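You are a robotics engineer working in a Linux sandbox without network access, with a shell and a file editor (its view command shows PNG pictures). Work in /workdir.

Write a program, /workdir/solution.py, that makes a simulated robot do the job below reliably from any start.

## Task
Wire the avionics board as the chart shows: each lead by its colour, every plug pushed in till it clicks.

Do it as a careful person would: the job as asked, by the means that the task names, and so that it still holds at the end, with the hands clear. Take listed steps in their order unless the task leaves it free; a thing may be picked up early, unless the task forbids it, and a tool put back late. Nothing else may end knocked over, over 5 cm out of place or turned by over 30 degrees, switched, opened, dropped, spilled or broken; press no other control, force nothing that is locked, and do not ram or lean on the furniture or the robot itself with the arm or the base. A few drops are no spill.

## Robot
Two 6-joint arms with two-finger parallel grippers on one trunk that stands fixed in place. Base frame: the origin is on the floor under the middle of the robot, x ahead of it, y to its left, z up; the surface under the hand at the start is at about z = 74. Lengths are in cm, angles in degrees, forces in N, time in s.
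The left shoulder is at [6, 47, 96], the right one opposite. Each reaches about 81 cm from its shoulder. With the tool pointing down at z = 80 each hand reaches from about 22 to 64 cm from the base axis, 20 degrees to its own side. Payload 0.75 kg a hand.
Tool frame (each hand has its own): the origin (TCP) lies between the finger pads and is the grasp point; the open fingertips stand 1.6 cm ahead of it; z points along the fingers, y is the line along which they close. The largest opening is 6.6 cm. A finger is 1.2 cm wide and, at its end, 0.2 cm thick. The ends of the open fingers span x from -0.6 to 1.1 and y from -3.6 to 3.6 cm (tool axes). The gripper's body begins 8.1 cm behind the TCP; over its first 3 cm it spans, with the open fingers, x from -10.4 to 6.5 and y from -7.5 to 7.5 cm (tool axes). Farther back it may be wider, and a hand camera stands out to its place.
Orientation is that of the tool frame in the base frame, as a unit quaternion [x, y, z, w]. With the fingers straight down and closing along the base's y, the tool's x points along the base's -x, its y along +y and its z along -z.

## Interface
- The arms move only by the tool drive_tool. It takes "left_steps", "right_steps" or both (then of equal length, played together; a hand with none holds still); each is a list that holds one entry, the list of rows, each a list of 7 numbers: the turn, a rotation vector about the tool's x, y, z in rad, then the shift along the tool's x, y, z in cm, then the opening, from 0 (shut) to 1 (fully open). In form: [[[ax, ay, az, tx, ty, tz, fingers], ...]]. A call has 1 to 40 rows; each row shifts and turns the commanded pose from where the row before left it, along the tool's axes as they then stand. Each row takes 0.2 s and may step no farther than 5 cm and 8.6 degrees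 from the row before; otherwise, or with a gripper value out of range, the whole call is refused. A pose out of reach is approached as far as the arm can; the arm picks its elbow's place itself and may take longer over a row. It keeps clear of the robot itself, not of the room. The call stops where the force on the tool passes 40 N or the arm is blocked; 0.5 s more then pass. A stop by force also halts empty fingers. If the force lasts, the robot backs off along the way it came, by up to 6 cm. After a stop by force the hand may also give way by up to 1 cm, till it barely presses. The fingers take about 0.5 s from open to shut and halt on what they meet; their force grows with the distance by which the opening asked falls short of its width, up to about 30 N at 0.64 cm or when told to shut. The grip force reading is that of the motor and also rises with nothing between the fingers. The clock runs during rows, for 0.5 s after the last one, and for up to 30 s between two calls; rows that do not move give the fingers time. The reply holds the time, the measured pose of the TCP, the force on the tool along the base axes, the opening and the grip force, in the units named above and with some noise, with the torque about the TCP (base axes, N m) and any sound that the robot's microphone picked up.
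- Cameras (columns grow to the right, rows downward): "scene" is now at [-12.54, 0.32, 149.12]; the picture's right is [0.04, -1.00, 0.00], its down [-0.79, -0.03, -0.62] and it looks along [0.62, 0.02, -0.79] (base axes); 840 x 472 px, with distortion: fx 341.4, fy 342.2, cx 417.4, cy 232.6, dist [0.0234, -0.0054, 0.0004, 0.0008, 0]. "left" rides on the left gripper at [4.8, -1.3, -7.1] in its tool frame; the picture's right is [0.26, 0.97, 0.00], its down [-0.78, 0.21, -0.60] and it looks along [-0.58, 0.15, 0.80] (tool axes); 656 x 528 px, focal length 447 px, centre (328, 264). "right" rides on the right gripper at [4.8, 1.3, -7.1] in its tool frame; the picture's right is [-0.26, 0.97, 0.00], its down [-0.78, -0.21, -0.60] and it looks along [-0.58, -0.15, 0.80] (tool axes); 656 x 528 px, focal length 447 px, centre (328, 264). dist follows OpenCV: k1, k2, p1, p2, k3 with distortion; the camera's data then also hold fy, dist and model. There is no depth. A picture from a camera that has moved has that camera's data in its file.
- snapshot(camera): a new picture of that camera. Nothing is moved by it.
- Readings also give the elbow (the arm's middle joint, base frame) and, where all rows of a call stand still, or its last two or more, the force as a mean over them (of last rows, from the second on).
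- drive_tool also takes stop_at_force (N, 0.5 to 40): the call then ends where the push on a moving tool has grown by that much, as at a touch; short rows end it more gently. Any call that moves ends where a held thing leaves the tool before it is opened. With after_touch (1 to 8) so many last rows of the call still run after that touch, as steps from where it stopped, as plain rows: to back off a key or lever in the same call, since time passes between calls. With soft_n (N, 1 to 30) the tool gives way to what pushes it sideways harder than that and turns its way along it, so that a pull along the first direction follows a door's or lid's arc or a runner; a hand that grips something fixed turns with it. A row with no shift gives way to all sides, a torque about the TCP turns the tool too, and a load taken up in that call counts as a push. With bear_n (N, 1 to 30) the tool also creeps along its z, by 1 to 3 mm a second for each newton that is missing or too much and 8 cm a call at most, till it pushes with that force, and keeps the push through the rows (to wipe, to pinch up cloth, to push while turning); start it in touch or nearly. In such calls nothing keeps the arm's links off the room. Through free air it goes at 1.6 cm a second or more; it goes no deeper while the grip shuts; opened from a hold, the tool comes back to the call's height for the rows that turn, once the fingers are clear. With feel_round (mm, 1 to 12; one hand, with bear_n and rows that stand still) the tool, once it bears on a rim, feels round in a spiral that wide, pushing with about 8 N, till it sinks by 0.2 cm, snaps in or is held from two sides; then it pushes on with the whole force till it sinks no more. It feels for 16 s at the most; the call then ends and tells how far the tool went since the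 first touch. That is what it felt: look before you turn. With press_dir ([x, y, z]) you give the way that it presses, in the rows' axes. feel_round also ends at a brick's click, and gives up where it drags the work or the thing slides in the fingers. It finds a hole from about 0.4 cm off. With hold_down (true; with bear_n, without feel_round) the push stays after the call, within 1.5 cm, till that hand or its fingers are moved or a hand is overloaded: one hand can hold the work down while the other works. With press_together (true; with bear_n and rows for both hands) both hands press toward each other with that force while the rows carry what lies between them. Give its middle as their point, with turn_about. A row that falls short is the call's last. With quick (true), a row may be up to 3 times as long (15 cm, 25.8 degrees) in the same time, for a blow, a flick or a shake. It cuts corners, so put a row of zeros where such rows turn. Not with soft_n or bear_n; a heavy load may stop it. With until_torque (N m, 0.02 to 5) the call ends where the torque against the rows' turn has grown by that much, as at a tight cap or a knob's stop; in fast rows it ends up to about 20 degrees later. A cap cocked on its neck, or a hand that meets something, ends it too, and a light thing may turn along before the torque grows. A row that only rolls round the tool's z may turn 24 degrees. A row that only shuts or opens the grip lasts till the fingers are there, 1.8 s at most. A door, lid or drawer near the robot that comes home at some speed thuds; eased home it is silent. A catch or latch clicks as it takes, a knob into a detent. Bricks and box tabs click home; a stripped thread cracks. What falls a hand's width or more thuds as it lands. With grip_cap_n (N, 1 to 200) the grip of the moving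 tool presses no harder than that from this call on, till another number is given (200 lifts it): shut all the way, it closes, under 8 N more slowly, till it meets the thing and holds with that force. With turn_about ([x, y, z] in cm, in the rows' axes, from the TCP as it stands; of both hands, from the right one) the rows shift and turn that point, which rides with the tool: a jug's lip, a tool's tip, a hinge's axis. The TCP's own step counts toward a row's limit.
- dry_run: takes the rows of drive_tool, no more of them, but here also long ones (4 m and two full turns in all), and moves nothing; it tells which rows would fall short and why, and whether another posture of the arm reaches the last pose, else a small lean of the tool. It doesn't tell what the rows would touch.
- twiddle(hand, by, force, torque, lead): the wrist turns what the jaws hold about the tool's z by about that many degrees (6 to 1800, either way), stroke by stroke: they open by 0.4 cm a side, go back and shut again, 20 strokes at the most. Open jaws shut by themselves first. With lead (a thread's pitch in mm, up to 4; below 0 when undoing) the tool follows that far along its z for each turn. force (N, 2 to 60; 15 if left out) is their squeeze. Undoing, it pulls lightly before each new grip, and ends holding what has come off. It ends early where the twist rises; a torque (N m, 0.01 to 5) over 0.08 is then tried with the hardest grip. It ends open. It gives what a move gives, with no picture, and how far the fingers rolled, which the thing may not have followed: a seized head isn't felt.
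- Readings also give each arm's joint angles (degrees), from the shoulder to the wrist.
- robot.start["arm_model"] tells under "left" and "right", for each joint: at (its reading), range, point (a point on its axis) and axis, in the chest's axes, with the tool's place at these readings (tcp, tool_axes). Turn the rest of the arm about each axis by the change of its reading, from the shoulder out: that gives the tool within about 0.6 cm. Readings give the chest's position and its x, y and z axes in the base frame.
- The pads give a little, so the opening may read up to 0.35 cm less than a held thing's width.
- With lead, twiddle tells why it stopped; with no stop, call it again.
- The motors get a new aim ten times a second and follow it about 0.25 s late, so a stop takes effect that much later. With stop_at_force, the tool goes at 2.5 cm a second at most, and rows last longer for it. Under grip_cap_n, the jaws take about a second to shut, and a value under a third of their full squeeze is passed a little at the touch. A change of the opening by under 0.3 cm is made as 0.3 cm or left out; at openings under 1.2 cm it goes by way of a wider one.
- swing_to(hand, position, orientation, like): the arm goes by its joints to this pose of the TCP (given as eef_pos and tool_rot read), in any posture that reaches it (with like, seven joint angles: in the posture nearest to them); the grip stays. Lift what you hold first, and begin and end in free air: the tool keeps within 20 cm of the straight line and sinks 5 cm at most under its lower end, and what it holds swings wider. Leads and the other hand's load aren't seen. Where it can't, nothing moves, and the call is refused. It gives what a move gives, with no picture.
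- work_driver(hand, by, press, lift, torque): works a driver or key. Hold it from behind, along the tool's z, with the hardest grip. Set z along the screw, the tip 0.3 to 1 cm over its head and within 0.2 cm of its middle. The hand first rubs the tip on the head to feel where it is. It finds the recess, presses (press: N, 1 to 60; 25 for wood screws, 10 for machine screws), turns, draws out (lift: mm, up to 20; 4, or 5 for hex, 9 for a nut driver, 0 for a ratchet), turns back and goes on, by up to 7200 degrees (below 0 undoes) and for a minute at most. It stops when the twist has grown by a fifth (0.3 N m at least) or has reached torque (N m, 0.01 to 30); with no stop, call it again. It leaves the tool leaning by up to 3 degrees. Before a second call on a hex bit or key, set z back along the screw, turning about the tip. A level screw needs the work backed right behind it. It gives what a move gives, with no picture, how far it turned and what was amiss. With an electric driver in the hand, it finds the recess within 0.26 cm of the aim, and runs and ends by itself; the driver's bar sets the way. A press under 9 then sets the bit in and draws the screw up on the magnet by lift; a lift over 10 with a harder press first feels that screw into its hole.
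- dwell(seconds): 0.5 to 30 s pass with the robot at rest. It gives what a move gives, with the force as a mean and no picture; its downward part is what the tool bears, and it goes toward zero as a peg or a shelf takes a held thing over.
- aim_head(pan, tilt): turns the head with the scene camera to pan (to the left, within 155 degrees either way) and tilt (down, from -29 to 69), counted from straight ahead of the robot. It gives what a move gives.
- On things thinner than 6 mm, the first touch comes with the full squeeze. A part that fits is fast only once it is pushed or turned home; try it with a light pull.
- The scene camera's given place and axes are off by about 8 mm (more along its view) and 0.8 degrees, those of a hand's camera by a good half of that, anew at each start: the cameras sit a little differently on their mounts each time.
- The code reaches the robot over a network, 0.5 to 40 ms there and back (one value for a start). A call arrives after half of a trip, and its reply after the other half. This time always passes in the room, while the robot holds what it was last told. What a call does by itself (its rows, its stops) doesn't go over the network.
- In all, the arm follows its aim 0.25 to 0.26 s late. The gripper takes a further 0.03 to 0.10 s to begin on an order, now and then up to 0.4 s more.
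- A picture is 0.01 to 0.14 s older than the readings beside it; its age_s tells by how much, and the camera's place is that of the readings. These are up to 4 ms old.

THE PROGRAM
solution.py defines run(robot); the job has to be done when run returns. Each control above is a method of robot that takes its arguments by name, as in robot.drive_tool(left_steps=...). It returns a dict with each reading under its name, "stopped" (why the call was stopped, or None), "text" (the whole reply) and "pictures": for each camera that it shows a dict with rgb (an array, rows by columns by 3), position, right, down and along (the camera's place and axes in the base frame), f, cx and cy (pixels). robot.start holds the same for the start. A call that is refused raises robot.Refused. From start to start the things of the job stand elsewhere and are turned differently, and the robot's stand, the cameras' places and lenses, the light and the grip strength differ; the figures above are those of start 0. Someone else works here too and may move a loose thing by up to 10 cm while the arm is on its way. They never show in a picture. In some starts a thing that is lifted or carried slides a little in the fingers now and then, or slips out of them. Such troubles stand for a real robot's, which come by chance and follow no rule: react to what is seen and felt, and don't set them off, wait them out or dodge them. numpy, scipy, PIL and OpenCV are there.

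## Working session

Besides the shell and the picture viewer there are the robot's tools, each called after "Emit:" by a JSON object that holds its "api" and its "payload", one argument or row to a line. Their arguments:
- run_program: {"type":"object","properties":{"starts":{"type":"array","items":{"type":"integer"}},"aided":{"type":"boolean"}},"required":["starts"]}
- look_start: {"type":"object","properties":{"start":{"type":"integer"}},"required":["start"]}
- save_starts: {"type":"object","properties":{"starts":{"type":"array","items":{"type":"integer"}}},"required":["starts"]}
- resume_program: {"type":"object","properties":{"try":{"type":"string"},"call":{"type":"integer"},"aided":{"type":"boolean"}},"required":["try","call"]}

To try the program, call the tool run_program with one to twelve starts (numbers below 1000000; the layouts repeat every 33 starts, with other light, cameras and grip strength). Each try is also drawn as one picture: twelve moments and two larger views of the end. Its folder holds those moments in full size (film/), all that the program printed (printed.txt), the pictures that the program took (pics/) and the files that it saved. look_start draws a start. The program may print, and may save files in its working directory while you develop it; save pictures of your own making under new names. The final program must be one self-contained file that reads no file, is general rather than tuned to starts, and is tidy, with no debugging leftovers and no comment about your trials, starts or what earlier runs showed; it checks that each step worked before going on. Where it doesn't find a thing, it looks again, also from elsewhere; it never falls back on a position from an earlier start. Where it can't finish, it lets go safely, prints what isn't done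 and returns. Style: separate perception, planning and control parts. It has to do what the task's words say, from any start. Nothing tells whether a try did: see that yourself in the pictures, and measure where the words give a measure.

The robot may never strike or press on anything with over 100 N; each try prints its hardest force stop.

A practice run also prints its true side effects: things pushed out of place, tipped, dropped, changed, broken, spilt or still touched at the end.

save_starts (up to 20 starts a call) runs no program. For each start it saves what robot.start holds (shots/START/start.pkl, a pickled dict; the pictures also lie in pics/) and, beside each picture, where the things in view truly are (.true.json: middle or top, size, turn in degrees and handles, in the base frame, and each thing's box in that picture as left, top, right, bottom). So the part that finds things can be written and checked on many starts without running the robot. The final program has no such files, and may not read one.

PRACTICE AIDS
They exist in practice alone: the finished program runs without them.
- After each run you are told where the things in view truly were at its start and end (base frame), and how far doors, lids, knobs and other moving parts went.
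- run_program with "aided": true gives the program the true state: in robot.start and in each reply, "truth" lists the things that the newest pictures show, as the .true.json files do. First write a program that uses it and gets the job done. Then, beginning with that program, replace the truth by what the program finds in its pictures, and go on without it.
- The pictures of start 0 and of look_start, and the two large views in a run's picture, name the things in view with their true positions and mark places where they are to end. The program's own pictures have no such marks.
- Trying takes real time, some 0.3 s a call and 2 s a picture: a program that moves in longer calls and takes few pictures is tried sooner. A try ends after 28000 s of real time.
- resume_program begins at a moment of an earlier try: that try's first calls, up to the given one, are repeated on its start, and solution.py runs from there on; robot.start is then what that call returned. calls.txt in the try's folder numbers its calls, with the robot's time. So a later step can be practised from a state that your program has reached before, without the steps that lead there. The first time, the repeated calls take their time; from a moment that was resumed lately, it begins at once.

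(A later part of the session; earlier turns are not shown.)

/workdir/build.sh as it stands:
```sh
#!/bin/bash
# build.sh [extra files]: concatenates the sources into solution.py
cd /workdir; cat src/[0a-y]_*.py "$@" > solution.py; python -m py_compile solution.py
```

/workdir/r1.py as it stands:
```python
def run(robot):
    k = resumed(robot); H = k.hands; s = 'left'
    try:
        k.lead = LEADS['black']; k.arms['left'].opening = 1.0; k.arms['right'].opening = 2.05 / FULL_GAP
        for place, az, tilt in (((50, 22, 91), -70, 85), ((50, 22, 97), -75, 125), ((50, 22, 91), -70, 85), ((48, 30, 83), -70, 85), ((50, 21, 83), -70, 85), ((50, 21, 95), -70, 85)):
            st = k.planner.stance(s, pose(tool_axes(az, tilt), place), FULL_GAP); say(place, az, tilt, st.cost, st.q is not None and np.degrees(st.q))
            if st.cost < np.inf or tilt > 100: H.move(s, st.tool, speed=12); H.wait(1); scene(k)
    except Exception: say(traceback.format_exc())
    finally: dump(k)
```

```bash
cd /workdir; ./build.sh dbg.py res_head.py r1.py; cat res_head.py
```

```text
import base64, zlib
DATA = pickle.loads(zlib.decompress(base64.b64decode('eJztvXk4le33No5QSdKslGiUSggpXLeoKFGKEiHzkClDqZCIBjJHKYk0yVCUQq5boyKSkDJUlGhAaVKqdxtOT8/0+Xzf4/fP93cc734cPXvve9jXtK611rnOtW4/3oO6rlw9L59oyRA+dw9zN4/o7rcD3T1cXF2traJ1Q3g9rL08og2LeLi4PBaKy0jLCDha23iYWVvbmLm6uC8UN54nLy0vN1t8vrS80mzxBfOlZeaZ9J7i4eLiaObmwrnKmHOZzLzZ4rLSMrO7byHDOXNO9/8V+k7t/nNxs7TuOVWh+xzZnjPm/3Hcw8Vts2fvCTJyPXeR672JHM6xd7a1djOzNXddKK4ordj7pa2bubsr7t3feAcXe2cPcXNnW0fr7h4oyEtzGic3X1qx576zxRXnSyv1vVVSkJ4/W5xzhkzfz1g7Wrhs5VwkO19ajtOCebLS8pyOyS6QVuI0xM3e1u73sZGX7xmVOfPmSStxuiUrw+mSAk77bXx6BkO2b4Dwoef/Sjj7T0Mk39263nH67fhfhqj7+p4TZfrP+csQ9X77lzGS7fv6L4Mkq9Q9JrIy3UPVOzKK0gu633J+SWle9yBxzpjfPwQYJUVphe4BkJ/XM0xy8tKc7lvaWbt7iHNGyN7D3sW5r/u97eV0e4Ei5384ydyr58eNsXJ6uzO7p4t/rKf+L/CtiYmAnbW5lbirufNscQ97x54xlpXvboOCjLSSSXQIt0e0JlffK0Tw9yUdbRItqam2SOF62AbJz5pqE98Eil3Re6upZrio+91q65Chf1rdPaczdlEeVx18v2ky7b231GT8LHTK35/t0mQ9tj/XTB+1A9dhHnuve4bTcw53v+I02Sabnpd1iNCfV37v+dG9N/vjDRuN2w/7ixREa6qN771XiPBfZeG3vg//m0T0DoD29J5rNdWU+1qGKzTVVnXM63799o2B4z3Oq4RzVe831iG/CUvv/WSV9LrHT1ONsem7scnHnqZzBuZPYtN7+lJV1xOPBFQ1C9Te9t16vUzfrYX+LD4957Or+oa7fwL6v2H7ZqL/wj/PwOO+7v1tKjgj+hfJ+vMUsMl9bzAM1iHCfxWz3+Zg+N+ELbr/p0JG/F3keodB7l5f76f+bRYMcvoafrfvkJo+hkouq2eCrEOG/CaNvTeU6W2+ZsGS3nM01czEMa5/lsue8/3wc+zuvt6qGXJ1T8xmzhT/IaLd5/YMDka/v5n9g9N9uP/bv53358N/O8+a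07o/C3RP6wpmY3iWQWoGudpbeni6cZrUo9J6+t/zdlB/v0LGOHs6uW6TNrN0cbOWdvJ09LA3d3Mz3xYdImjmZm3p4uzu4eZp6REdFR3C13NmdMhAZ6veU6KitbkCozW4LaL3RK+OltTm1h4QGG0nH8Jn5bHN1br7Eh4bpeh9e3uPDgjhVonW1dVd/ovz6vlHm8sj2mKfhsjz7aPSNZ9rqAk8OuGqulytIK57CjuN1KI5h9Fqu3l2it2/Zqf0+2+pca5OKEm5X7m2jCnMvXKAv72V8W8oPJQX48f2XM1r5bLV+T9crNMRusZjagvjcWn09+LWu6yuhbDhgosNTO9Pmzu6ONv+h6srvVqmyw5qYAZ3HrfNen2DXSb9S+LH55ben+a24Sz4HS29a5rH0ovzyaN3BXE+beN8cu37xGdua23mzhGAIycb13wpfRwywM3W4h9+dRDnvwF7ou1UQ3g8ZX8fVu9/HNYC8yBHs6BNZoH2prvtu9/sdjAJsDf2tzMNdDAL4vxt2rjH0SxwE+ejyW57E3/7Df42JoF2prvtzAIdOJfgz8HY32ZDgK1JgF33aQG2G/xtNwR035DzpucQ53vOHRx633DubMK5PNCe83GDf/clZns4P8T5FXsTTks43+/uOcT5oSDOaZzmbcKdu3+u531vCx27R9EzhLd77/zLov33GeGsI85iUlXb0b2itouoXRELfKM36H+6lA5LiRysGFzGbnxZNrmmE0spnPkfLaVrZ5J11Ua2ML1L6A4jHX78q2zT/3Qp/azoXksNjGKJsu6DiJvMGYXuN71Lyc7o/3IhnelVwHam/76IrDkLJCYzJuJcRPi50IiUsIjU8KjzkdEZEZEZETHno6PTI6PSIqPSIyPSwsNTwyLPhUWlR3A+RmdEHeT8cU7IiIpMj+BcFZEWyfk3Mj0yMoNztPv76J5volIjItMiItI49w/n3L/7fWpkZGpkeEp4xLnwcM73qeFhKQciuv8N45wTlRYVnc75MiIsNYzzF5UWwblDdFpU95v07huGcr5PC49Ij+z59WjOJT0LxDNksLmbk5mTi5W1Y/cysXPoXis85h59mnsax2B5E/iPmvs9Zw/nbOSwGjhaZFOfebO8S/ITx+Sx5iwZjgKyxo5eYP2s79q+Nz07dYER7qjn9x/2755v1fp/3Ubttzv8y33V+r418/tP53Ja6dqtK9FKNRH8Rp/G0iwY2WtAWP/z4T+38L8clpXp0Xgc08W5e/DSNdXmV/SaLj2HVR70GIaaatKBfQOv0Gsg9R5etKrv6gnpfVcr8HBMy083+g6r93zgGJp6fbeZNqr35tYhvOZe9v269W+jq8m2/9ZKpuX7K8dgjRhNpiHtXILBEdX/plv/dPi/XM02HDLj/xy9lHNevX2a+o0iTeZyV86UpKNef7069XEzUTfWZBYqNryZoDGn93Dgip7LNdnQt+wF43WMJtP2c0PEA10VTh/53R3trXotiH29L+uQAR6Wrn1m+HyB7nn8wwxn2rtH0zXZOmRwjwH4u/XBtv2S1mo+LabJuJ+VkjGQM9dkAupiP89yaO5thgeM5/7z+trT28cAXIRWsv2t9LST7pazPpusqGdpcWyyvvnuH1I1g7y+Vt6Y12dd6b/rtWPV5Hpn39ou5n+3ZNkl/FWmCv6QqXm/reu/Hf5z2/7LYZmjPdsNxw690LfsVTx7PK4+qej7tkC972q1BZ9+O7zUsmcRcLyDpj5nQinrt6YtXbmh++6cw6/7pmp2382t7c78qzgxv4sTWxG/TM//bJQm06ptcs/y/aL/K3H6L1czrUPfSYa84tVkKjzWhHboOGiyBfwHruQWDu+7GtLWumJuwI7lUzQZG7GVW8yq03sPh895NlR08xZN1hpy1begOd278Jsc2WX9iys1oleYrO0u/VVyWB0fVmtnceRfRKP/237vyqrP7ew5HHql17f7hwZ5crQVj3uvNdMNMHlY/4NFIB/YY+L9bjnbLfoHA0/9ODcX16yugNqBvBpqpo/kWyUChArWycxU4tddo6Z2Kv6mxxhvZlfj7uWd5pZMPZe2avozJcZeac7Qz5PtmBWfNM0UihPYoW7FBdvTY5ltWjkNTwWPM5iZW0r6GsxaK2bnWRXl4k3m7Ie58buzRk9lS2UdLX02K7LyV0rn2rd0Uekb6/U+NcUyyySuOikmxDNP3ezNBo31ZQ9rZjw9n+bAjP86aY8fMWPFt192qPJ5RRwWaOevHLiekRp2MH9dQSyb/yF8ygh/D+bpouYQ76kTmPIJR+7e6/pAW7/NNXyUJcamP1u98qPlSYZ/OAlca7qbaYxyyqndsZ0dnHujvSMnm7XO+/TKocSRdb9gc9dq3TEW7f8VWnJzu6ErE7El8H21jwvjbbPu7mYf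c5Zr1DgmcbUtu2KD55ofA/mYUQvsYmpEdJgju65W7zV1YhwNP5x5cludPTu9ZEP67dWMALdXhEggYa760XeSOyewI8pD15RnJLPCsnunewsmMwFTVxhUi21kB6pf+tWwaBrLL5zxSUhzGjtX0WTr4bbJvcbfAEuXLf800dryQdF2jfvU/fS5uNaK2Az/4XyYEdB1HCE2w4LlMTufWXZXi5UL2/B0k9o4tsr2euGHpnlsvsWNX290VJlm3yGbV/mrsK4zwxbsExjH7lIgo1TOiDD3S3KUHs+Q7x8I6VWO13+cGsoQ4cnBbbJTmJJhSyxlXacxB14L8TAyY9hs17tdZ0/kkxfrN6U2Cg1nskPML5hEzGf4PLqcTMMVmJhtpxZ7r2gj7trnpLM/fiWqDgL87jefk4o38RsU9lkx+wO3LB5oto7hO3y/aczL4azxtLdL+JWe0JiDGi4luq/IztrOsXfcSshOsSvjL/spseKveVZL31NmZIyXVncuWsiKXxWad+akKKtfwma/NBnHvJGckruVZ2Z/+70eHje/4TuKUTTiLTt+eQLDI33PsNF2MrOuYdt6haoRzAWzO4bD9I7TrNSdk1rfqTOpt0stf+0ZzpxnpissGzSTmfX+5hHDTT+JfPt8t+NGP+nRlty3P1tqqKZZwgPXTCU2ad6l4PnHLFhHoXXGEpMXsmoJBzLrWl4Q79pWs7sXY4mHSX3qaKlGinmRa6vUMJoTzWw/IjGs8soa5oWd6EylUhlG0tbEp6hzCsu7frXUOMFF7LXVMffeN6kxp5hPgyaubiBqSs529uUDWeFd924I3BbtFzTX1NRQXqPxbKXIr0tBoyawguySEbbbZVgP7qWrDor9oKOzdzlvkUsgx2MV0sb5D2KlL9zXM5++mI1YvKyLr0yDPeI/9NE152HsLrc1n+25P1OxMfGEu6GFapVY+xot02NXBaZMusK9mF2Vmp9bKNhJRp1Urgkdd5tMWyt+ot3rITX9YL3vx73L1OvkfkkBK1mmvuOkXWGLMuNq7Zu7jyiyFgd+PQqcNpQNOVkctVBpPBO8uTxswcQfBO1P7hC6NDR3InPFzfqHWeZ0ZmDjaM3nFZLMxuzPK81VRJhjip/URt0MJLNLjay9LZYyYw3GOnqfkGHUt1by8+fMY6bd5b9otoyXeT9A/trJze+plMKmQt2GSjrz1i0t/9gVrGBsSPid9DXs/DdOc3YOVWS/rbxhtbC2iiypn/lROOYaTQ469Xnd4woKecG83BeKTSgvOMRU6mw6cGEHL3Pm7Zg6Ib4Gam8vv+CEwlL2mqRm6M3IqYx4/pkrSTNK6WjGYOer54OY7V7vRd/Hf+vv30rFOHe1y2Lsku+NB8aNFGGXb2F+hk4VZ7xXBvg7HRBj4oTrpT/VXyf2B2YPzq0QZl48aresnbqSSd5lkHlzjjY7ZPj8oj26AgxTezn/acVbauE11ah54gMSfocvVP+JLHOy/dHUZ9I6zO451rF+i6ayTHLh3VWdZXRR3PN9ulMLyLuCswmHTpWR64+5LmkodxF9L/fFax0XswdF9V/ppk9ljIz90seWviZr1SUujI+cwChKKn5rDuPtl5/QROH9t73E2QK20Mxi3BeSJFG/4dP6kcyI5d91steIMqrt8xztg4/T9BXncmepyTLRy42WzLDUZva+S91ceEmXvVI0NyPx1SdyVneEcksuH9sUajZN16eFFp6/vK3+wiyGZ/tie5+AOWyBVSar6VVEr+5UncD96BzJzMndoDf8EuHSePQi5tklin0M8oJ5kR+lOvWDxjsyZtqhS3HCV6nT3UNnMv0bKH1Zzy286RnxmWfltrb5LtkvQJ7OnHOL8i6xlHYa09g/P6bjN5U0t52m0x5LzflQXUJtsj8diAxg6WIxYXGLeSXkYvp8/kiZzfTdJgPngPQL1E/Nfc7RKTfpxq17v8S+LKWtQne/SZgfJnulFxbprUykVu8/GW6y86ai9fO2L1o6gvV8HayokDOAjWcKSuWjc0mdx3C/bzOCSMvA4qOLT0XTlJqdib4dW6nT/rnTxto/JNw58ntXiZSQbx02jtM1HtP1+9YIG524ThfeWGMllZJHBun7rIzQq6Nov0z9nlJz/m20bmaE86CDh8lkv9cPEq9lEV+drsMlR9OJgNfiKLkEA2ozwGOijXs9+Zzm9FJl6yFiNFLO+uOqe1T/s0ldW8BB8uHt23nyQ8/QXRt/eg2J302d53fcOj+gkrgcUtwaMl+AzbP5ueRu8hOq8rRC+vbLEHLMJcWnxsCJNJprr3/RtJ9Cv2Afg7xgXrbNHJR5XOkJyWu3nNoQepkunH1E5UFnJtHfMdX10bWDRIzfYN5p/4v0qE3wpEOjS/vnp3195HzCZ02PX3YRDuzMoIeO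+D0WiQqnSbe21oyWPE8mnFWfurrShI7L022W/9FEip52PPisfYu8SVALGTbqARkhqZI/QjyEGKkPXSSt70O4YkUjqmfvIFebjTbMePuZ/nhUp64x+C1piZAVb4gup2fFt4zQfuhK6288V78R4E6FcuTz4hq9yJ2b3mMC9W+SiiN59z2tGmlyduLH2vznZGeJVU1XQgHZJrSXX7LyOv054JQpl/3t/vbvuereMtS5gGY9HrtqQtYdWq6XfGnYtRKqLzela5w5pZLCVpMXPF9IHhYofZOf8o7aZBqe2LGjmKYvb/FeFPSQfuYxvm186gwN95fS2LPwBNEvF2oW1AogB6W9X73TaSH1sXZhF/fyMyIdJ3e9vf6cjBkwwV96xz66e8m5KQnyS4h3/RfzdSZ7CPQ+9Av2McgL5uWLx5eWdLOxzN7rZx/p/hRkDV9Jube9vkiflDx5HHe4kSR+VLk5cWhD//rzHx6wd+1+fmaA4O15Bc+aqMPkH4e1Mx8Qt85mvfDoHPJSy5B0LfKhe2OzpzY/+EAaWKtE6fWlVOuSw9e92kPY3Ot3zwnGlNJrH02ep71MoOEldFLHukNUaXjs8grdMUxFwmKL09NGMq4P5vJEqNfTPVb60bcLD1LVifaxE17HkZmLp8rkfgojK6ROXNy28DXdszJ9+znLNyTo1o+x68Ru0KC4GomrNido2aZtWS4O9+kLbmU+S+3r/e0v8n96/OL8AlI2aNu8iz8K6XinRZahHg/oE1kfgV0P71O/ijtOFraSxObqyXtpK9/RwpZ3BzeO7aJBFfddB3R8IqV7vhhfKzlPa04sFjz68AJx1pn9c9mkWLL0cNKzkQbPyT3LGssZDulk49zoQ+7LC4j4W8+zUw7NpV3mQrsmHVtN2s5req6JXk1gj0HvQ79gH4O8YF4ubPjiLZ83inntbkuunmbJVqZhdPzU63SdlLGEg1Rd//pLTKgPzhPlYhVXXwvRpgOZZewI7yliqfTz8EBybHkDbVURTZza7kGTHRQHvMlroMyU1/eLbjym6Qevjg8e8onE/Hxl/jYng5jwL2kueJJI5KSsZvC2BxBtj89X/A/KsO9fZhq0LOugQrFy4/Z6dlDL+BZu+5uO5M2qJuWIvPPUU6JJ9fjtCCJ0Im6n3SnOev0QqPx+TSqRb4gvWX0gm+4V25qx6dlBonVW2sDo1BXim5h3cvX+e/3tT/9xvauxLoPIbv4oe3bobbLucgNb41tIjuY5PSuIziOOPpX1gnoapE5Ubqp0bQNplo+zuyjTSCLD2jq/MLtoSKyl+INPJ4jAC96u096BdI+dnNE6/S20yzatVXB6K903/+Po9YMeEulJg819N12jW9UObHLcp0e/hw+PSnjvQMvzbnJb39AmsJNhj0HvQ79gH4O8YF5cfDvmqY2uIrtLfOqu/3IkG8eqHEv+cbK/f0G7xbWWiYbRrwbZMnJPDYnbvfTWvLx79KaW9w0Hh/NEx/L9m6AbJjQgd0bGL5sftKCr8vvx0hp6dPiHs5VTCqgYj1yMumcC5Ru5ty73dQ6RjcswzI8LJMclnlSVxRYT4TYZMemUgazPWq0MnVeNZHDd0IKWa8FkSXbI9WXK5vSK65WGVzUH6M1fVcIZkjkkJsfpXPSyHBomf/qb5OgzRC5l8z3TfHe6eOyUmfKyEXTu2pD3aXcv9cuP1P0veW0c+WoqlT5dnniO/nT0nCARlUKXKGw8eGxQLK16F7WeWSRL28YcUGXm36CGeR0rL/zIpvPfzjYOzSugtvKWRZYuAbRrltB0dbu1VHqtQugPHVkSFzg74ShPFWm4dWpQhRdLkzbOfFtle5q08a8/6hamQkT3m92xeaRPdLJ+CKdUq1D4L7CTYY9B70O/YB+DvGBeTkXOucO/5gUROH/QaSpzu79/xznm8sHTmaQ42N0jrqOROBq1RyjeKaA6Gm9mzOUto2Y2fKKLxy0jiifyp0bMbyZKKmmzh507To/plJ9J1eFlU8ckJGw1TqeBh4QyfRXi6dgz4XcXJPrR2gAtXiknjv33+aXfKPlfpKEm/sf70eXEcpVMcYkT5/idhfwmg4+TjNLmj3dX6VFnrbFB07JZquzeacMz8SRN3z8i1qee0+5VOYkxEs5k8bqcBfcFo0kpt5JgF39C//ri2qJjFrhAjy4+/NnXrCyWFF1XET5wPZ4M2/bk/CXxGNIgltywLZaf3AnPWvtaIpuE1K8ezJReI++nb3mwye08PTZHVfTKSS+ir63R+Gm+O/WWPnx6h5kRpU/LdQ8Z5NEBpyJvaafFkRQLyTGDXCPoxg+BoksXi1BfPyvxFa6K9NbCDzxbeAYQ+JXwX2Anwx6D3od+wT4GecG8HHau9N8j87m/fyn1ST6yV9Oo2cYDr+v47tNd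8z6t2JNwi/pOKm5doHuHRD6ZkaOYH0B+ThPYvHfxGEbxyJOR+w0/E+4JyuTV99u0S23GRtvLBUSgqXPR3lW1dHJi3A81ozyiMvneQf7nI9gx9mEFe7lrSJfi8pIE8afU2Lx9+zZrS7rkbfRIbotIOmF0bNyDFj+iEpxQOL7zEQlvV5giIlBGJVr3RrWvzCW3z1ZOzjy6m970qfZ/qh1LjZUnjvbcVdi/vryFaVvM7myqu3jlawG9PNqVUCn2a2gOtVo0ZKioSRKtPeNzeK2NBvXnv6Ibp/6Ads2rTrEpyaO+cl/GXT1WRaPvkiI+6Qjqutb84yFmB91zb5utguFi6up9f3Ed9yuSNMRg0lOOnxbYGmvl5JpNam2reKomrSZKJrkTBE1syLOCt07Nz1f3t+f/vf53voDDwN+HXwn/BXYy7DHofegX7GOQF9z3M7+tpMBtLiZ89rLR0098pvYb48LsJ+ykwhqF1a0S98i2syIxFyfYUOExOvTH5HpS7e7idS25hY7bsUfkWfN3enzp6S32soX0ZMDSzLfVafRFk6zmq+fHqPqK2tx3U7nYWUWLVFyefycG175s+rLrGX3VtnfTzTo/yjVdSfSB6jZaqnt6oeD2PeTWjllH1A4VUJGa2bY8ybnE467Dlq8+7rR2742Y1fV+NPVKla7l7LN0e/TSbxu//9b+1nqbTU+3kk8Xt1vmfT5HHyZulN/tc4Gu+rJ/gUBkCk0sla8QLB5JvSVjwy4uuUcNX+jFjYiopCM/WYSSiYVkt/5S1+UaYfSXYcrd6ap7iELuIl7F5a6k8OEYveKJpaRZfRHvMN4kmi6cKvF92UlSEv/zbJ2KGPnOtdhyvb8mKUw2eDRKhIcAHwMOA38ffiX8F9jJsMeg96FfsI+hf5iX9VYflumHDWVSpq/12tX8iHSFaLfHb39BH3Z0fv26x40mfYjVGD3yMdFxHvswwug9WRhizZ1n3ERTnohEXWm9RpIHXQ0Td7hI9PMDQnMGnSBv7osKD3b4Ra0vvZKKeTqI4QpPs8m83EK3LD5YfvHyAWqaoWqs7ONGayfcmRGwKZIEhNdITFG7Rx03J0XXZtwkiw9F5ruonaS8Ce6XAi850tVNX4Urhh6hr19Fpk1Wj+zfnw0uZTmv3ZNIbCf/qHPIMqe76mrv1dw7QF3s1rduKTlEJ2otfirOTCb8L9t2R3tm0M3OX+LfvbtLxV6dqbcsuE+slrd1epl40Bi3d02hPrvJ7ihDL7k1dmTqg/HhxXuyqJ0gV8W5galEq9016n6xI23KH/lNXGwm3T695WaA0EI67OrEtWEjFAhwS+BjwGHg78OvhP8COxn2GPQ+9Av6B3nBvMw72hi8bigfc/5A3Wwb/Vri76GfkZQZTNt0Nt9aGH2FpMxzFznTzMMoekeb5tt+ocdOCoanj3hIri53FHFqWE7GxBx4xiWaRB5zTdrmNVGUvXVLk8/oGz8TVnlxl8DVD7TTZ5b+2JAQOsrw8nl57kN0lfHO6lUfYkl7YMawge8r6fVBq66UFNXQAzszhxu63yQffwWZfp7sS6NvamW2HtlA3K/JLTqjeKe//YlPxx7rbGPpaocLbkZsHm123zHG2+MSrfA+rzJxUSC13FaiuUZTi46SjR6roXifeifI14vfySXnjkv7rRdrpB+n5T0XPBpCJ5bvkpmlGEVX5NWnvzjnQo/krmmVaGghyZ4jtyg5PqKTJUZcWtV1mQROOHPXoMaAqBtt91zQZk/WFT3XLtMypMCTgVsCHwMOA38ffiX8l347uc8eg95H/7CPQV4wL8vkVs+dGfyNvG4fOiy30Z3y+EcIHLv/lmTWlEeubuwgRR02o7Lcudirg7TZwROKSceS1+/8o47RtGuJO8+lHyTP3Yce3vh0FHP5coW0uJYE8+i2VNnO+o9UZbDCp6kvTtB3CfsXyHjFk31tyyoX708ki+/rXJsZmkFGnv46I7qgiu6yNEvbMoMlWhrjRAZ6utHjF08tnLk+iNx5FdvufPgP/7SpLfSZnXMOfRw2VJWqZ1GhX4HDQ4rO0TkSyaNnvFQnfmIaC87XqVO3QoP40zLX6ZWUhc9/XLtGrk881J6w+BltpofO8ZnupAd/pX+wzw6noV2TDr1d60zDNicrWExuJAqj9I+mHi6nA1eaHFO4fJ7kDt4RSh31iHRA0AXmgCW56mhzfPPLNRQ4P/Bk4JbAx4DDwN+HXwn/BXYy7DH0D/oF+xjkBfMiOk1SMPBqF1Hg19Yd4HeCDPUWUvPSCCFmM4deKuP4jTESNq1uTXpEa8B44brPFjQ1a5ONtLY0PbyxKocnJp0kvhy17+CA0+T8qHwXfmMXar9067OI6VLU/tZk9qSwHKn+NDiGW3IyWSkweNqo7wbUalR45FdX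HZo75fkLa3El+lO+fOfCOXPIt7TjGy1/6JEdqz1mhaWZ97df/lWUy6UuebLUk8teN8eIKNnWu208YkrGjXAsUpbQJxe/bK+oE3moajjbcn/1pq3kY8aFEhcFX5KyanLBe2JKDY/Int9vsoCIyUi03mifSTfqG04T1xhFS5d6qLyctIvu/Lphi8VhS1Ihl7l+Rbg+PSXI97W68Xm+h8jclU8v/8g3SSzmr51YrYr4C3B+4MnALYGPAYeBvw+/Ev4L7OR++enT+9Av2McgL5iXOL5022MdVsycG+PfOTyYw8jqR6pZlnKzJulJXbfk3pJLAiuXLD0xhc2VeFkktPs5VRHnLp/qPYiZe+jWjfmVY5j9k5Lylte20ziHtyPPpMXRj98KVZ/XRBJ/RYf3n3NiSdis980Dkq7QdZ/S6+7xXqUiERL1cu3RxCkmbOiYfTZU6EtDVlVqNDGMj65euD2uX34mvAzN2Oh2mI5cFJ7/5eI8Kq9nvFq0IpBsep60VGp5JHmT3MQjPW0Kff9oyqPrVSeJzPeTszV8rpENR8+UP9t+m47/Kmm0tNye/Fqw9/H0sf50drHXnBH+llRFp9hYRyGLcFcR/+CBN2ikmri61Rt/WjGmqM7tmwZZK6w7ZNhoFTJjwbTGm/uWUMTFEH8Bzg88Gbgl8DHgMPD34VfCf0H/YI9B70O/YB+DvGBetB8WFZ3WNWX89d8XnYsnrJ9AWfCOyNFMcMwiAU+rDrr10rDvEtKN5NXuC1NvseMY7kVJgwKb+FnTqHzTSbUfyEjlPSq75UJIk1C+wMStMeSZ1s/N2ldjaKaYFFm/pYWuU7P0DWrhZqulxvGfi2wiV7YuEIkRJcTVr+3p2vBCYvCgzvmISGP//NQKa6itLn5OfwY0ecmIPaCM+ny/k5L5VCDN3rVKkrO/OKnsaz1lS9fOMSl6ce4+lR6wXyA/8RvJvDRkbFPOYHbp7qyBMa/daJdn3OabDyl1/OS4InVXAq0QvTdp4BteZmh945czaz7Tyoj28DvbysjWI+MGKzZ6kJyScbejbIOIjNDuAReKt1HEKxEXQ/wFOD/wZOCWwMeAw8Dfh1+J/sFOhj0GvQ/9gn0M8oJ52b5835gTMRsY06HldXO1S8lzb2WfXxMqiP+eFUHH5sYS9a8SynIqIqz5yNeBvmelWGeN7z9W2vIwU4JcEzxfpBOHi/eFFERPUN9h9c479FLpyxy9Pe/jm6nKzG++V7xfkzsj9twqeHKJblq4+EXwwHTKNaz+ubBmJTVyk5iVZPKov/3TIsqWP1qWSYTU+Qo+DaiiMY+ViZFOLc03XxEjaFpF2614VsW+n0+PnjeecabuM11oOch5zCEeNqe8asf7QZ/JrlB51zvhOfRbfqKyZsZFMjluw+zQ7UfJ+pOT0qyCPpOHSw6MzTS8T/e20/dzE++TVWJhj6f6rCAfm/bVBM3aTL4V1XwsujybII6MeCXiYoi/AOcHngzcEvgYcBj4++gf/BfYyf32WJ/eh37BPgZ5wbyEfJ2xIWrQC3JroGbN0FcZVPbhzFK1zAxysXTl6OKb74iNzdzIwdfuUEGx0U+rKylRKX5SJdS+knBNSWvl+bmJ2FweYd15zpxKHxx16t6HNOr7bYb6m6u3aLu7g0gix17oaHaQ3j/Jkl4vi3jctdaUHNWS0Nnvmdk/Pz+uOKnMv36Gisg3zC25nEyP5T+6sC4tgT45Omb9Ewk7+vajR01BoBy1i2kfMt4wmy6vrRp9/NgZ0i61vkWUlNJogceLKyU8aEvFrLIfnT40ddREs81h6+kKpnrilviH5Nsv5oStxjW6r0Dy1lDTJPJss1nq/jaG+FzzG2hwfg1JOjZ0Qfo4dYr4PuLIiFciLob4C3B+4MnALYGPAYdB/+BXwn+BnQx7DHof+gX7GOQF8yL12OTgwtQ3JLPjLutSeYqMGaJAx4o1k5f2N64sYovIk8oldl86k4iP/4N8fq4VdIxOdmM0lz0ZEb1WUHH0d1Vd8xqBkksnaHXqiQqumEiiPye4+qSDE20Q1rgxff1K6rizUMf8njt9a3zS1CbPur/90a7bePaI2JKCTvN1sk8cqZZNRtSHMZ7UJtRowNI6d1p60V6y8PJ91SO8FW1t5pFUsqh97j6BJOpv8mxldVY8icxo1jc3NaAle633jq41IGP4xOZXDFcljxdWbBrIBJDVYdI5sgcsadngrSHnrUzIdH7htzdfvVK10VpubJz7UbU8bdbZkYUNquBdIL6PODLilYiLIf4CnB94MnBL4GPoH/x9+JXwX2Anwx6D3od+wT4GecG8TPeJKA5WvUGaOj7f9Tz0kIhaNkwPkk0lE4TMz5lbRBIhpV/2BjazafKQfXbBk/RJ3Cdp0QtfJKjiRf2Tr1MjqMO7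Mv+iWxE0zl93kozUDqLX5Gmk90uFVh/0s2uSX0CVTzc8sWra1T8/G8YFFNNtnvSbj6/6pOGedLOnYg7R2Mzxg9Ifr8rUpUZ1U1JqJ3DTm7ufBY8L2EfLLOpW3BRZTSaXvatbLXOIPlnlxhW4Uovan7T5cOjHUirA+zjjWJE4VSoMWDy0OolopjfMLTOKoCpBp5vue2wmg+RkfT8YCpNrKVKxzpcmE+9zubUp/sMp+DDgXSC+jzgy4pWIiyH+ApwfeDJwS/QPOAz8ffiV8F9gJ8Meg96HfsE+BnnBvKwTDdfN+r6VCdw2YEGqlhYj9XLmfKucFaxJnYbn8vPlHH9BTGUkHzfreEuXd/KZdnLjaaTx8KDB7C6V+aGDDd4S/UbJGUnRT+m6xg387msvkMFFFiJfHj0gIVw+fC433/evL4flpjebU56Q9tLjVW2ZTaSo5g3/Cv5XRLgu30iysop0fj/FW3TQngwSGObmrc/FCD5+7uxX8Y2ES480bKMfSBZP2p6w6gIyJn3bnEHvAqnXqXyL8pwgmmV19puz4XA27a6B0OOBX4jYqGPnHIc3Ut0aZoJ6igcdp3Sjad2McHorXHC/7WAPAp4S+DDgXSC+jzgy4pWIiyH+ApwfeDL6B3wMOAz8ffiV8F9gJ8Meg96HfsE+BnnBvKTk6k28oObOrLid5lZbvpEpPGrvsNZpIHOdK3j0oYe19Gu1d6nT7sHss2sGl2aN/EG3zxA+qanLsSc70iTGjUkmMz9kTNHLOktUBl3/qln0iFQ4aYlOK/ojvhi+WMo8RymZzuWtfqhn8YQERjV9cax5Royv/BpyLOYxyX7DUxM2fhHZphQQ0lbSSUY/UP3k783LCE/2CVjx6COl38N+rNp+lQgXGO8Oqr1MP6y84r/qUQLVpU/XzTreRXeMLjJWr0ghpyQchrzjrqKrkhtdxnuPJUtWCG553eZJN14YXuwhr0fBHwNPCXwY8C4Q30ccGfFKxMUQfwHOj/4BtwQ+BhwG/j78SvgvsJNhj0HvQ79gH4O8YF582oM+TN0WwsTcNQt5N/AFFVmX2yBvnU2bxqy1K7r1iszZvWL0FP5L5OKGYTe4I+6RouvJJ0ePP02fNHDfyHZzpzs3qDycdTSFytxIOCgas62//dJ3vhXEr0wmFWuNJgafOUInPrrqOLztDA3vuj9W2yCFXnk+mm/vYwmSLCdyc23ZTVoxSsqwQbia8h4sPrlxXhVZLZ+zyNt6L9WXd2+NeBVBbJi7vDTGk5zvqr4/U/Ig4f6YFvt4Sw65F1uZJ38uhniJGqUEGyykppoFjZs+TaHNhdcf/+LTIOD1gT8GnhL4MOBdIL6PODLilYiLIf6C/gFPBm4JfAw4DPx9+JXwX2Anwx6D3od+wT4GecG8uPLtk1jLdpCuxmVKeSkmpC6LL+znilDyhU4w20n8yNBzYmW76p3I6WeX9hw2kKI5SXYJDklzaJOu0Y4tB4ypYZNxwNl3G/+wr6359torSxHmxJL54sSUfk3zG37J0pIu7eD9bhdtQmVFVcfyX7meH2o8jpzL96GG/Hu1vegeKrijYPSoSC/yXP7ReuqoRq3PfhJIvqtMDjp5jFi2azLR+Dnn/kFNP9K6Qi3QUmEGx/8NXhskv57YDX2x8EJWcv7r42pPxpV9VR0/865gwecKVfAtwesDfww8JfBhwLtAfB9xZMQrERdD/4DzA08Gbgl8DDgM/H34lfBfYCfDHoPeh37BPgZ5wbzUjn/n0lTeQba/sV13ZKs2UV4jq2b+KoQK3dKTcXC3IcWDVkld1jOjyw3nZFedkyerHG+/3fJoHVmjdmqmZ4F7//52RuX6cnaVEbnzc6TSz+kOpPpNWqiw2SZyNCrqyDNdE1JZa6OT3vBaNdxXoKD4TACpGS11ZMMBf3Jmm861Qac2kUR3r2uPdi0mXhvKG0unStAxq31yEshIGr5hq8fGxVF08+qYs0nbt5KFuwPV3763ppfPGJ49fu9jvkZZyqqw08Op+LI3wRWyHargwYJvCV4f+GPgKYEPA94F4vuIIyNeif4h/gKcH3gycEvgY8Bh4O/Dr4T/AjsZ9hj0PvQL9jHIC+blRt6VqLXnO0jsK7Wrm7jd6HMj7bmagz0oGz7/2SJ2GRFrT/LNlJtGiidOenD/2TqybrOaR+AKnT/sg4bjUonVS+mV0k8f7QJXE8PVhwssjIyJ3OfytcFBhuTtoCN6Zsyl/CfHlotJ3fckhb9q13ydEUgOiB2Y0HliJ83VHKxleE+JZImZqbtGqVCxt8k/XZokaFNsDPlychOtP2P2RkTEkD451263Ml6XxpnVRR8dUqO60e31koY5tfmbX3cGHXjdlA9+Mniw4FuC1wf+GHhK4MOAd4H4PuLI6B/iYoi/AOcH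ngzcEvgYcBj4+/Ar4b/AToY9Br0P/YJ9DPKCeZFMt79+Y+lLMiqSrbIxzKEelV8/DD54nVA28FbR86N0/6KK0g2HEumoOH9fu9cP+9vPuyxsUYf0YdJx+Ewtl5c3KW6O57uan0JSElc9UTqSTVY/y9qqbipLyiKOLB24soEGxFs1DiY3SVDM6FDh2XXkQbiZ4bIFx+kcqRBJm+lHaGH0eS8+IzuqHJLNu8vkJfVvPZ9teqGBhg2+nUhrCum9liVuJ1tsSen3RNkmHkt6OCQ0LJ7bjII3Dn4yeLDgW4LXB/4YeErgw4B3gfg++od4JeJiiL8A5weeDNwS+BhwGPj78Cvhv8BOhj0GvQ/9gn0M8oJ5Cc78dHx822hm6s7ykDUrB7IWJk+d2q7lUP81EU1TuF6Sm6Ib916tudvffv25BgNv7uFn3rw7pnV6TzmNS4oLHCWUSa4fGaLdpd5IzHNUZowx8yLbqy09S4JaScjWCzFjtBrox0vZYYdTuNkXb4S0n328SbdnlHRoyG8hrnpvEtSyDpM2hYGtI9OE2NYXLRt8pcazMrc7Z0TO76K3wp6EPp8ZT6xG3vG1EthJU53jPdMijlLw+cEbBz8ZPFjwLcHrA38MPCXwYcC7QP8QR0a8EnExxF+A8wNPBm4JfAw4DPx9+JXwX2Anwx6D3od+wT4GecG8yA9uGZKiOJzRfD+TK55JJFY589zH78qj7TYGQ5ZF/mFfn9Z9u2Pdo066UyBAqPIhL1M/Kbxh8oUS0vCxYd/Db+10uUt5pXidHhV4oyLUVtVOgw9UL2zdfJ2oHLAbefbcN6I2/GH7wKQL5BxXfIebzwXCm+LC6s7SIB+3f5V96DieNRxN9jwJmc58VP2Z4CBZTdpr9riJGZyh8mKaP0seJtDmU9EBK1xOEeRZgM8P3jj4yeDBgm8JXh/4Y+ApgQ+D/iG+jzgy4pWIiyH+ApwfeDJwS+BjwGHg78OvhP8COxn2GPQ+9Av2McgL5sWEZxqPsm01CVZYJv/M+TidekVodvT1P/hvuXdMAs455xH7UbcDQ6Tv0mfjEvZ/Nc+mR2p87JWCr9EJNQ6PdTe6kavKKuol4z+Tt51WKocdKY2cPVc590ItCZhiWmlxejrNaFixVKftEv25a7LQaoNdVEs2e/DZiwfplv3LrntmDmLqbV9wcxvWkPPLa2beKAimUVnnq3btNaaJNpPOROXuIch/QZ4F+PzgjYOfDB4s+Jbg9YE/Bp4S+gfeBeL7iCMjXom4GOIvwPmBJwO3BD4GHAb+PvxK+C+wk2GPQe9Dv2Afg7xgXi6OSI9Z1/GWeHZ+13jrldrfftMKEXf98stk1eCJo/cbvyEBOk3KwuuzqUnp0evt3HVUZiDPw84zK+ntHa6iTNRVOv/yPV4+2SQ6rDT+zdiFXOzWbN62IPdkWm5/btZou0QiGBxjHMLnTyZledY6S3P89jN8Z7VCB7LtS2uzwvyz6N4ZU0YfaNhHGr63Lg3eH0Acg9dvDhocTJGXhPwX5FmAzw/eOPjJ4MGCbwle31/5Y+DDgHeB+D7iyIhXIi6G+AtwfuDJwC2BjwGHgb8PvxL+C+xk2GPQ+9Av2McgL5iX9DIuC5HsL/372/iL0jd3KZyidjM3PtByvEaqnGdJhVdnU+nUFXnvDa+QJa+UHcIyE4mYeZm7q7kIu3iYRMuIu99IyPH4xFfMHTql/YThUPY8ufDuOhubWE94ThkZrbdm6a+YDXr+m8rpuiazH6PuNZAtRfonTV9nkWTJ2m1DijdSCfb2d8fdG2nWnV050pPs/+BL/r/X/8oX8viQL4a8JOS/IM8CfH7wxsFPBg8WfEvcF/wx8JTAhwHvAvF9xJERr0RcDPEX4PzAk4FbAh8DDgN/H34l/BfYybDHoPehX7CPQV7Qfo2FxsXOe7iZ8x4TVoRcaKNxyVpRCfcf0qcvcq7nHaoh+Ze4bN3znUitzI3tWeENpFVT2OiHZTMt/DA38cr+F1SQycjYK3eL1m77pDCyPIOaCNaLbhIOId8vVmS9Of+TTt1X6Tn+YCfd/yHT7/LVF9R78Mkrkk7e5KOBzCvrGR5UeLOiZImVL0V+JfL4kC+GvCTkvyDPAnx+8MbBTwYPFv0Drw/8MfCUwIcB7wLxfcSREa9EXAzxF+D8wJOBWwIfAw4Dfx9+JfwX2Mmwx6D3oV+wj6H9mJdQ3cvtx44IMoIj+IzjjzaSDRcG2TnNa6ErY2wH6Wgo00QdlUXZgadJc7ytm5JbK9m5b7n4h6eVNIg/+92cS3fJ8efPr3XtvECKxg84YWodTquryzcOjx3HxliobLw4cyAj9IpvxVGmhb5ePuPhvKogumTAXudPprHUqKRQ6tTXXQR5r8ivRB4f8sWQl4T8F+RZgM8P3jj4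yegf+Jbg9YE/Bp4S+DDgXSC+jzgy4pWIiyH+ApwfeDJwS+BjwGHg78OvhP8COxn2GPQ+9AvaD3nBvFhdiFnrlsnFZL6TMbw7sJbw2q5KunPIl5RN/fJluEU2MbIqnrVz+XsievddgKM2D5tsqnpdK+wy2bk13D5LNJduuTEh9Na7RPria2XoFSNhNsKpibSeeEQ79n/LNnRrpVIHt5cbFq4jD3IHvyq/FEallV+fk49To8hHRt4r8iuRx4d8MeQlIf8FeRbg84M3jv6BBwu+JXh94I+BpwQ+DHgXiO8jjox4JeJiiL8A5weeDNwS+BhwGPj78Cvhv8BOhj0GvY/2Yx+DvGBeRIdyL5/Oxc/cfhPy/tp4d1LaVXX8oc4HMspTs3OC3yviXb6784j+APZj+Apncb57ROHafjeeodn0dU5haGreSTpAJshK8OdwRumLT/OQfULMlsFXzUoOfSFGQhtMxu2PoKu7jsZyM8FkV7Ra2OLjYQR54shHRt4r8iuRx4d8MeQlIf8FeRbg86N/4CeDBwu+JXh94I+BpwQ+DHgXiO8jjox4JeJiiL8A5weeDNwS+BhwGPj78Cvhv8BOhj2G9kO/YB+DvGBeGi1fJojmdpEdpQGzB147S3JnCDQqRoZTDUXf5BfjtxKiZfLEInAjlZuxaOXZt5vpjSq3TtU3UtTUSUXM+F0Slf7SvG9BYCb5HDlIs7bWjjyLinxxXEmeWsTIZ7tOmkG/pc5P0d0kR5C/jzxx5CMj77U/v7Ivjw/5YshLQv4L8izQP/DGwU8GDxZ8S/D6wB8DTwl8GPAuEN9HHBnxSsTFEH8Bzg88Gbgl8DHgMPD34VfCf4GdjPZD70O/YB+DvGBelIM277j82IrxcB/tGLxajq0tHb75/MdZTOlm0c8ffD/Sa3qftzYun8IG5kvw2otdI84ZkVr2W17Q83MPW16aOZNNFb87NfHtD6q7zOLXWeNU4p2quOhEyRaio6tzwXnoWYq6CsjfR5448pGR94r8SuTxIV8MeUnIf0H/wOcHbxz8ZPBgwbcErw/8MfCUwIcB7wLxfcSREa9EXAzxF+D8wJOBWwIfAw4Dfx9+JfwXtB/2GPQ+9Av2McgL5qVQ4o6jz24TZlyc70DfN4vYvbvUduiEj2JGqe7wOzr1K3kkk7s4NL6F+ug9zwyplmAOru4sjaocw3gdDt52dRI/8+TkY32vaYdpWfFQ1e+K8aR+1vBvc3/EENS7QF0F5O8jTxz5yMh7RX4l8viQL4a8JPQPeRbg84M3Dn4yeLDgW4LXB/4YeErgw4B3gfg+4siIVyIuhvgLcH7gycAtgY8Bh4G/D78S7YedDHsMeh/6BfsY5AXzMmH27t2+FqaM7xfBlQ8P3aT1iVHCX6o+UQut4vn2gqmkVG3/kovBkxjXjDS1j00N5Nu+Q2+XKfEwWr6HP2z/akHIu5jcouZDZLfP/q4o4kNQhwT1LlBXAfn7yBNHPjLyXpFfiTw+5Iuhf8h/QZ4F+PzgjYOfDB4s+Jbg9YE/Bp4S+DDgXSC+jzgy4pWIiyH+ApwfeDJwS+BjwGHg76P98F9gJ8Meg96HfsE+BnnBvKxgHhRKBjQSAdfr8iH8OSRPVPmLsOFFukB9mHD7+y8kfv6BgpxDT8iGySmzTzY8IvcXzHI25jGjr4odVnMrexIR9SyrFrv1/fVhUIcE9S5QVwH5+8gTRz4y8l6RX4k8PvQPeUnIf0GeBfj84I2DnwweLPiW4PWBPwaeEvgw4F0gvo84MuKViIsh/gKcH3gycEvgY8Bh+vVPn18J/wV2Muwx6H3oF+xjkBfMS8x7zYzik2/ImfXWLs+G+dDY/WXm7NY68rTs2csfNu0kOj9LZ+LLEuJsrKXIn+1GLeRjt+VLrCIz7nm93bDDlaBuD+rDoA4J6l2grgLy95Enjnxk5L0ivxL9Q74Y8pKQ/4I8C/D5wRsHPxk8WPAtwesDfww8JfBhwLtAfB9xZMQrERdD/AU4P/Bk4JbAx9B++PvwK+G/wE6GPQa9D/2CfQzygnnpCCtfPbP9Okly3vMgJKyAflDO+b7QJ5WUj/KKSSiJphmPlCcmfZ5LhUZJMModavTLhrq5w5ukCeopoW4P6sOgDgnqXaCuAvL3kSeOfGTkvfbv3315fMgXQ14S8l+QZwE+P3jj4CeDBwu+JXh94I+BpwQ+DHgXiO8jjox4JeJiiL8A5weeDNwS7QcOA38ffiX8F9jJsMeg96FfsI9BXjAvu+t8C933OjJaXVZpRi2STPNZ02GdMy3YuO+H3ddaHKXqcTEzch0HsPViP5PbcvIp6lyhnhLq9qA+DOqQoN4F6iogfx954shHRv+QX4k8PuSLIS8J+S/IswCfH7xx8JPBgwXfErw+8MfAUwIfBrwL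xPcRR0a8EnExxF+A8wNPRvuBjwGHgb8PvxL+C+xk2GPQ+9Av2McgL5iXrlSjVCcNV2b/4oiqR83r2Yq6s2HO4wcy0h7JN/furSX0QEoo7zq+/vpjqHOFekqo24P6MKhDgnoXqKuA/H3kiaN/yHtFfiXy+JAvhrwk5L8gzwJ8fvDGwU8GDxZ8S/D6wB8DTwl8GPAuEN9HHBnxSsTFEH8Bzo/2A7cEPgYcBv4+/Er4L7CTYY9B70O/YB+DvGBeVulqKcwbEsKQoYMmSs+uJQ16z2XXBtdQgdlcz7eJ1lLUhUP9MdS5Qj0l1O1BfRjUIUG9C9RVQP4++od8ZOS9Ir8SeXzIF0NeEvJfkGcBPj944+AngwcLviV4feCPgacEPgx4F4jvI46MeCXiYoi/9PvXfXgycEvgY8Bh4O/Dr4T/AjsZ9hj0PvQL9jHIC+bl/tjp1ftudpBdpyQPxdqb0HuhVY+bh+/pr9eHunCoP4Y6V6inhLo9qA+DOiSod4G6Cv37d1+eOPKRkfeK/Erk8SFfDHlJyH9BngX4/OCNg58MHiz4luD1gT8GnhL4MOBdIL6PODLilYiLof3A+YEnA7cEPgYcBv4+/Er4L7CTYY9B70O/YB+DvGBevj73qyh42EFigh0iNYfo99dRRL0+1IVD/THUuUI9JdTtQX0Y1CH5a70L5O8jTxz5yMh7RX4l8viQL4a8JOS/IM8CfH7wxsFPBg8WfEvw+sAfA08JfBjwLhDfRxz5r/FKxF+A8wNPBm4JfAw4DPx9+JXwX2Anwx6D3od+wT4GecG83DKPLUsq7iA9hUr5nVw8nT16nxbRW3f/71VLebV5e6qWavhFf3Z9LbWjjPkyVU6TNDazulsvyDiub2B3mqs/WmgzQm1uZe3SlDetzJVHisqNGkWM6Dz7h9lvbjD5S1eMnlzWzt4sWrLnRMom1mBD5R2tAY1splFAjXx+C8NXavlWlH9CAdd/fLUz/7mm/x/tDBhsc07HuIwdMndwbntxM1v1XbGzfWcDK6S6wbRWapTaPBW53U1trczjJ1fs4r7eZVsSX2vIv7zBmvrxjP+05TPzXZsn1f2aPXNywc7dQpKN7NzxspYvEluYMbd3xZ0sFf0ftdMzhM/W3N65Z2jt2v/5MQCctookqT6dO7OilWnie1deyNfOPBlWxXM0ovcedl/+/bq9r78Lna9rZZLi/DRdP7Qx+aeZeO4Y/DbvVnNHx2g72RB+d0tzR3O36Kj/UYlhjUG9XVhZEB3EOcszZIClk9W/9YC/tyUyIx9e8lK2rGGeTEqwabz/gOV5dcTLI5pLTbHzqbbAwyPMvQwpzdOmn5ghhyy0M4qT2H/rGe53/k3eR/ed1Uwh77PQu9Mr2a6jy9I773KpbQgI3jTXI4cxjHM+uCr5E5Nqc0rZo9YHPXY0d//r07vs+DXVfNf0VMb+p4ccEbvuotozNdUWpfZVhjb81FPS/J8fcnQvWOPgLv5pmkxbX3Xz/sLPjCuesfMPDzkq4Ol74g/ztu9xLWxX75t/fsgRe1Wyt1nsBRR93/0fHnLE9f/hIUdKK3obVDD3b49KMOkbEqYTj9dZI957CKv/Hx5yJIRnG2nhNmbH+879p4ccqXr1Dl/Bovy+KvHrhbpHdNK/POTo9p5ZPILLcjkT0P2wi84aTeaMcPfAp2iyfQ+g+ueHHKkJYAbe4zFT//khR+wxVPQu6C23/9tzpv7pIUdcvc8u+MeHHPVPwr8+5Eixb7AKZPvWx2+z0Nk3+GMwsmv6pgwPbvqnhxzx9RXmL9DCozDMDvUsKeuQuT0ni/c0wl2cs0e4bBU3F/fwdHMWN7dw8fQQ97CzFu8e9Rnu4tvFXWx6b2it1tfCvjf/f3xY0h+DukywT/oEuzcKd3F3F3Ebzg4ZMkZ2dk/37czdrHoa6yEuLyOuy9kF+d2tzT04GwrnPiH8Lr0PCOFs727W1s7RIfzbrLuHMTqE18KRs36sPaX/D0eB3/0=')))
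LEADS = {l.colour: l for l in CHART}
def resumed(robot):
    spy = Spy(robot); spy.start = DATA['start']; k = Job(spy); st = DATA['st']
    k.calibration.state, k.calibration.covariance, k.calibration.mounts, k.hands.gains = st['state'], st['cov'], st['mounts'], st['gains']
    k.planner = Planner(k.calibration, st['wall'])
    for side, arm in k.arms.items():
        arm.commanded = None; arm.read(DATA['last']); arm.commanded = DATA['cmd'][side]
        arm.opening = 0.0 if arm.gap < 1.8 else min(1.0, arm.gap / FULL_GAP)
    for c in DATA['seated']:
        for name in ([c] if c in SOCKETS else LEADS[c].sockets):
            k.planner.seated[name] = next(l.plug for l in CHART if name in l.sockets)
    return k
```

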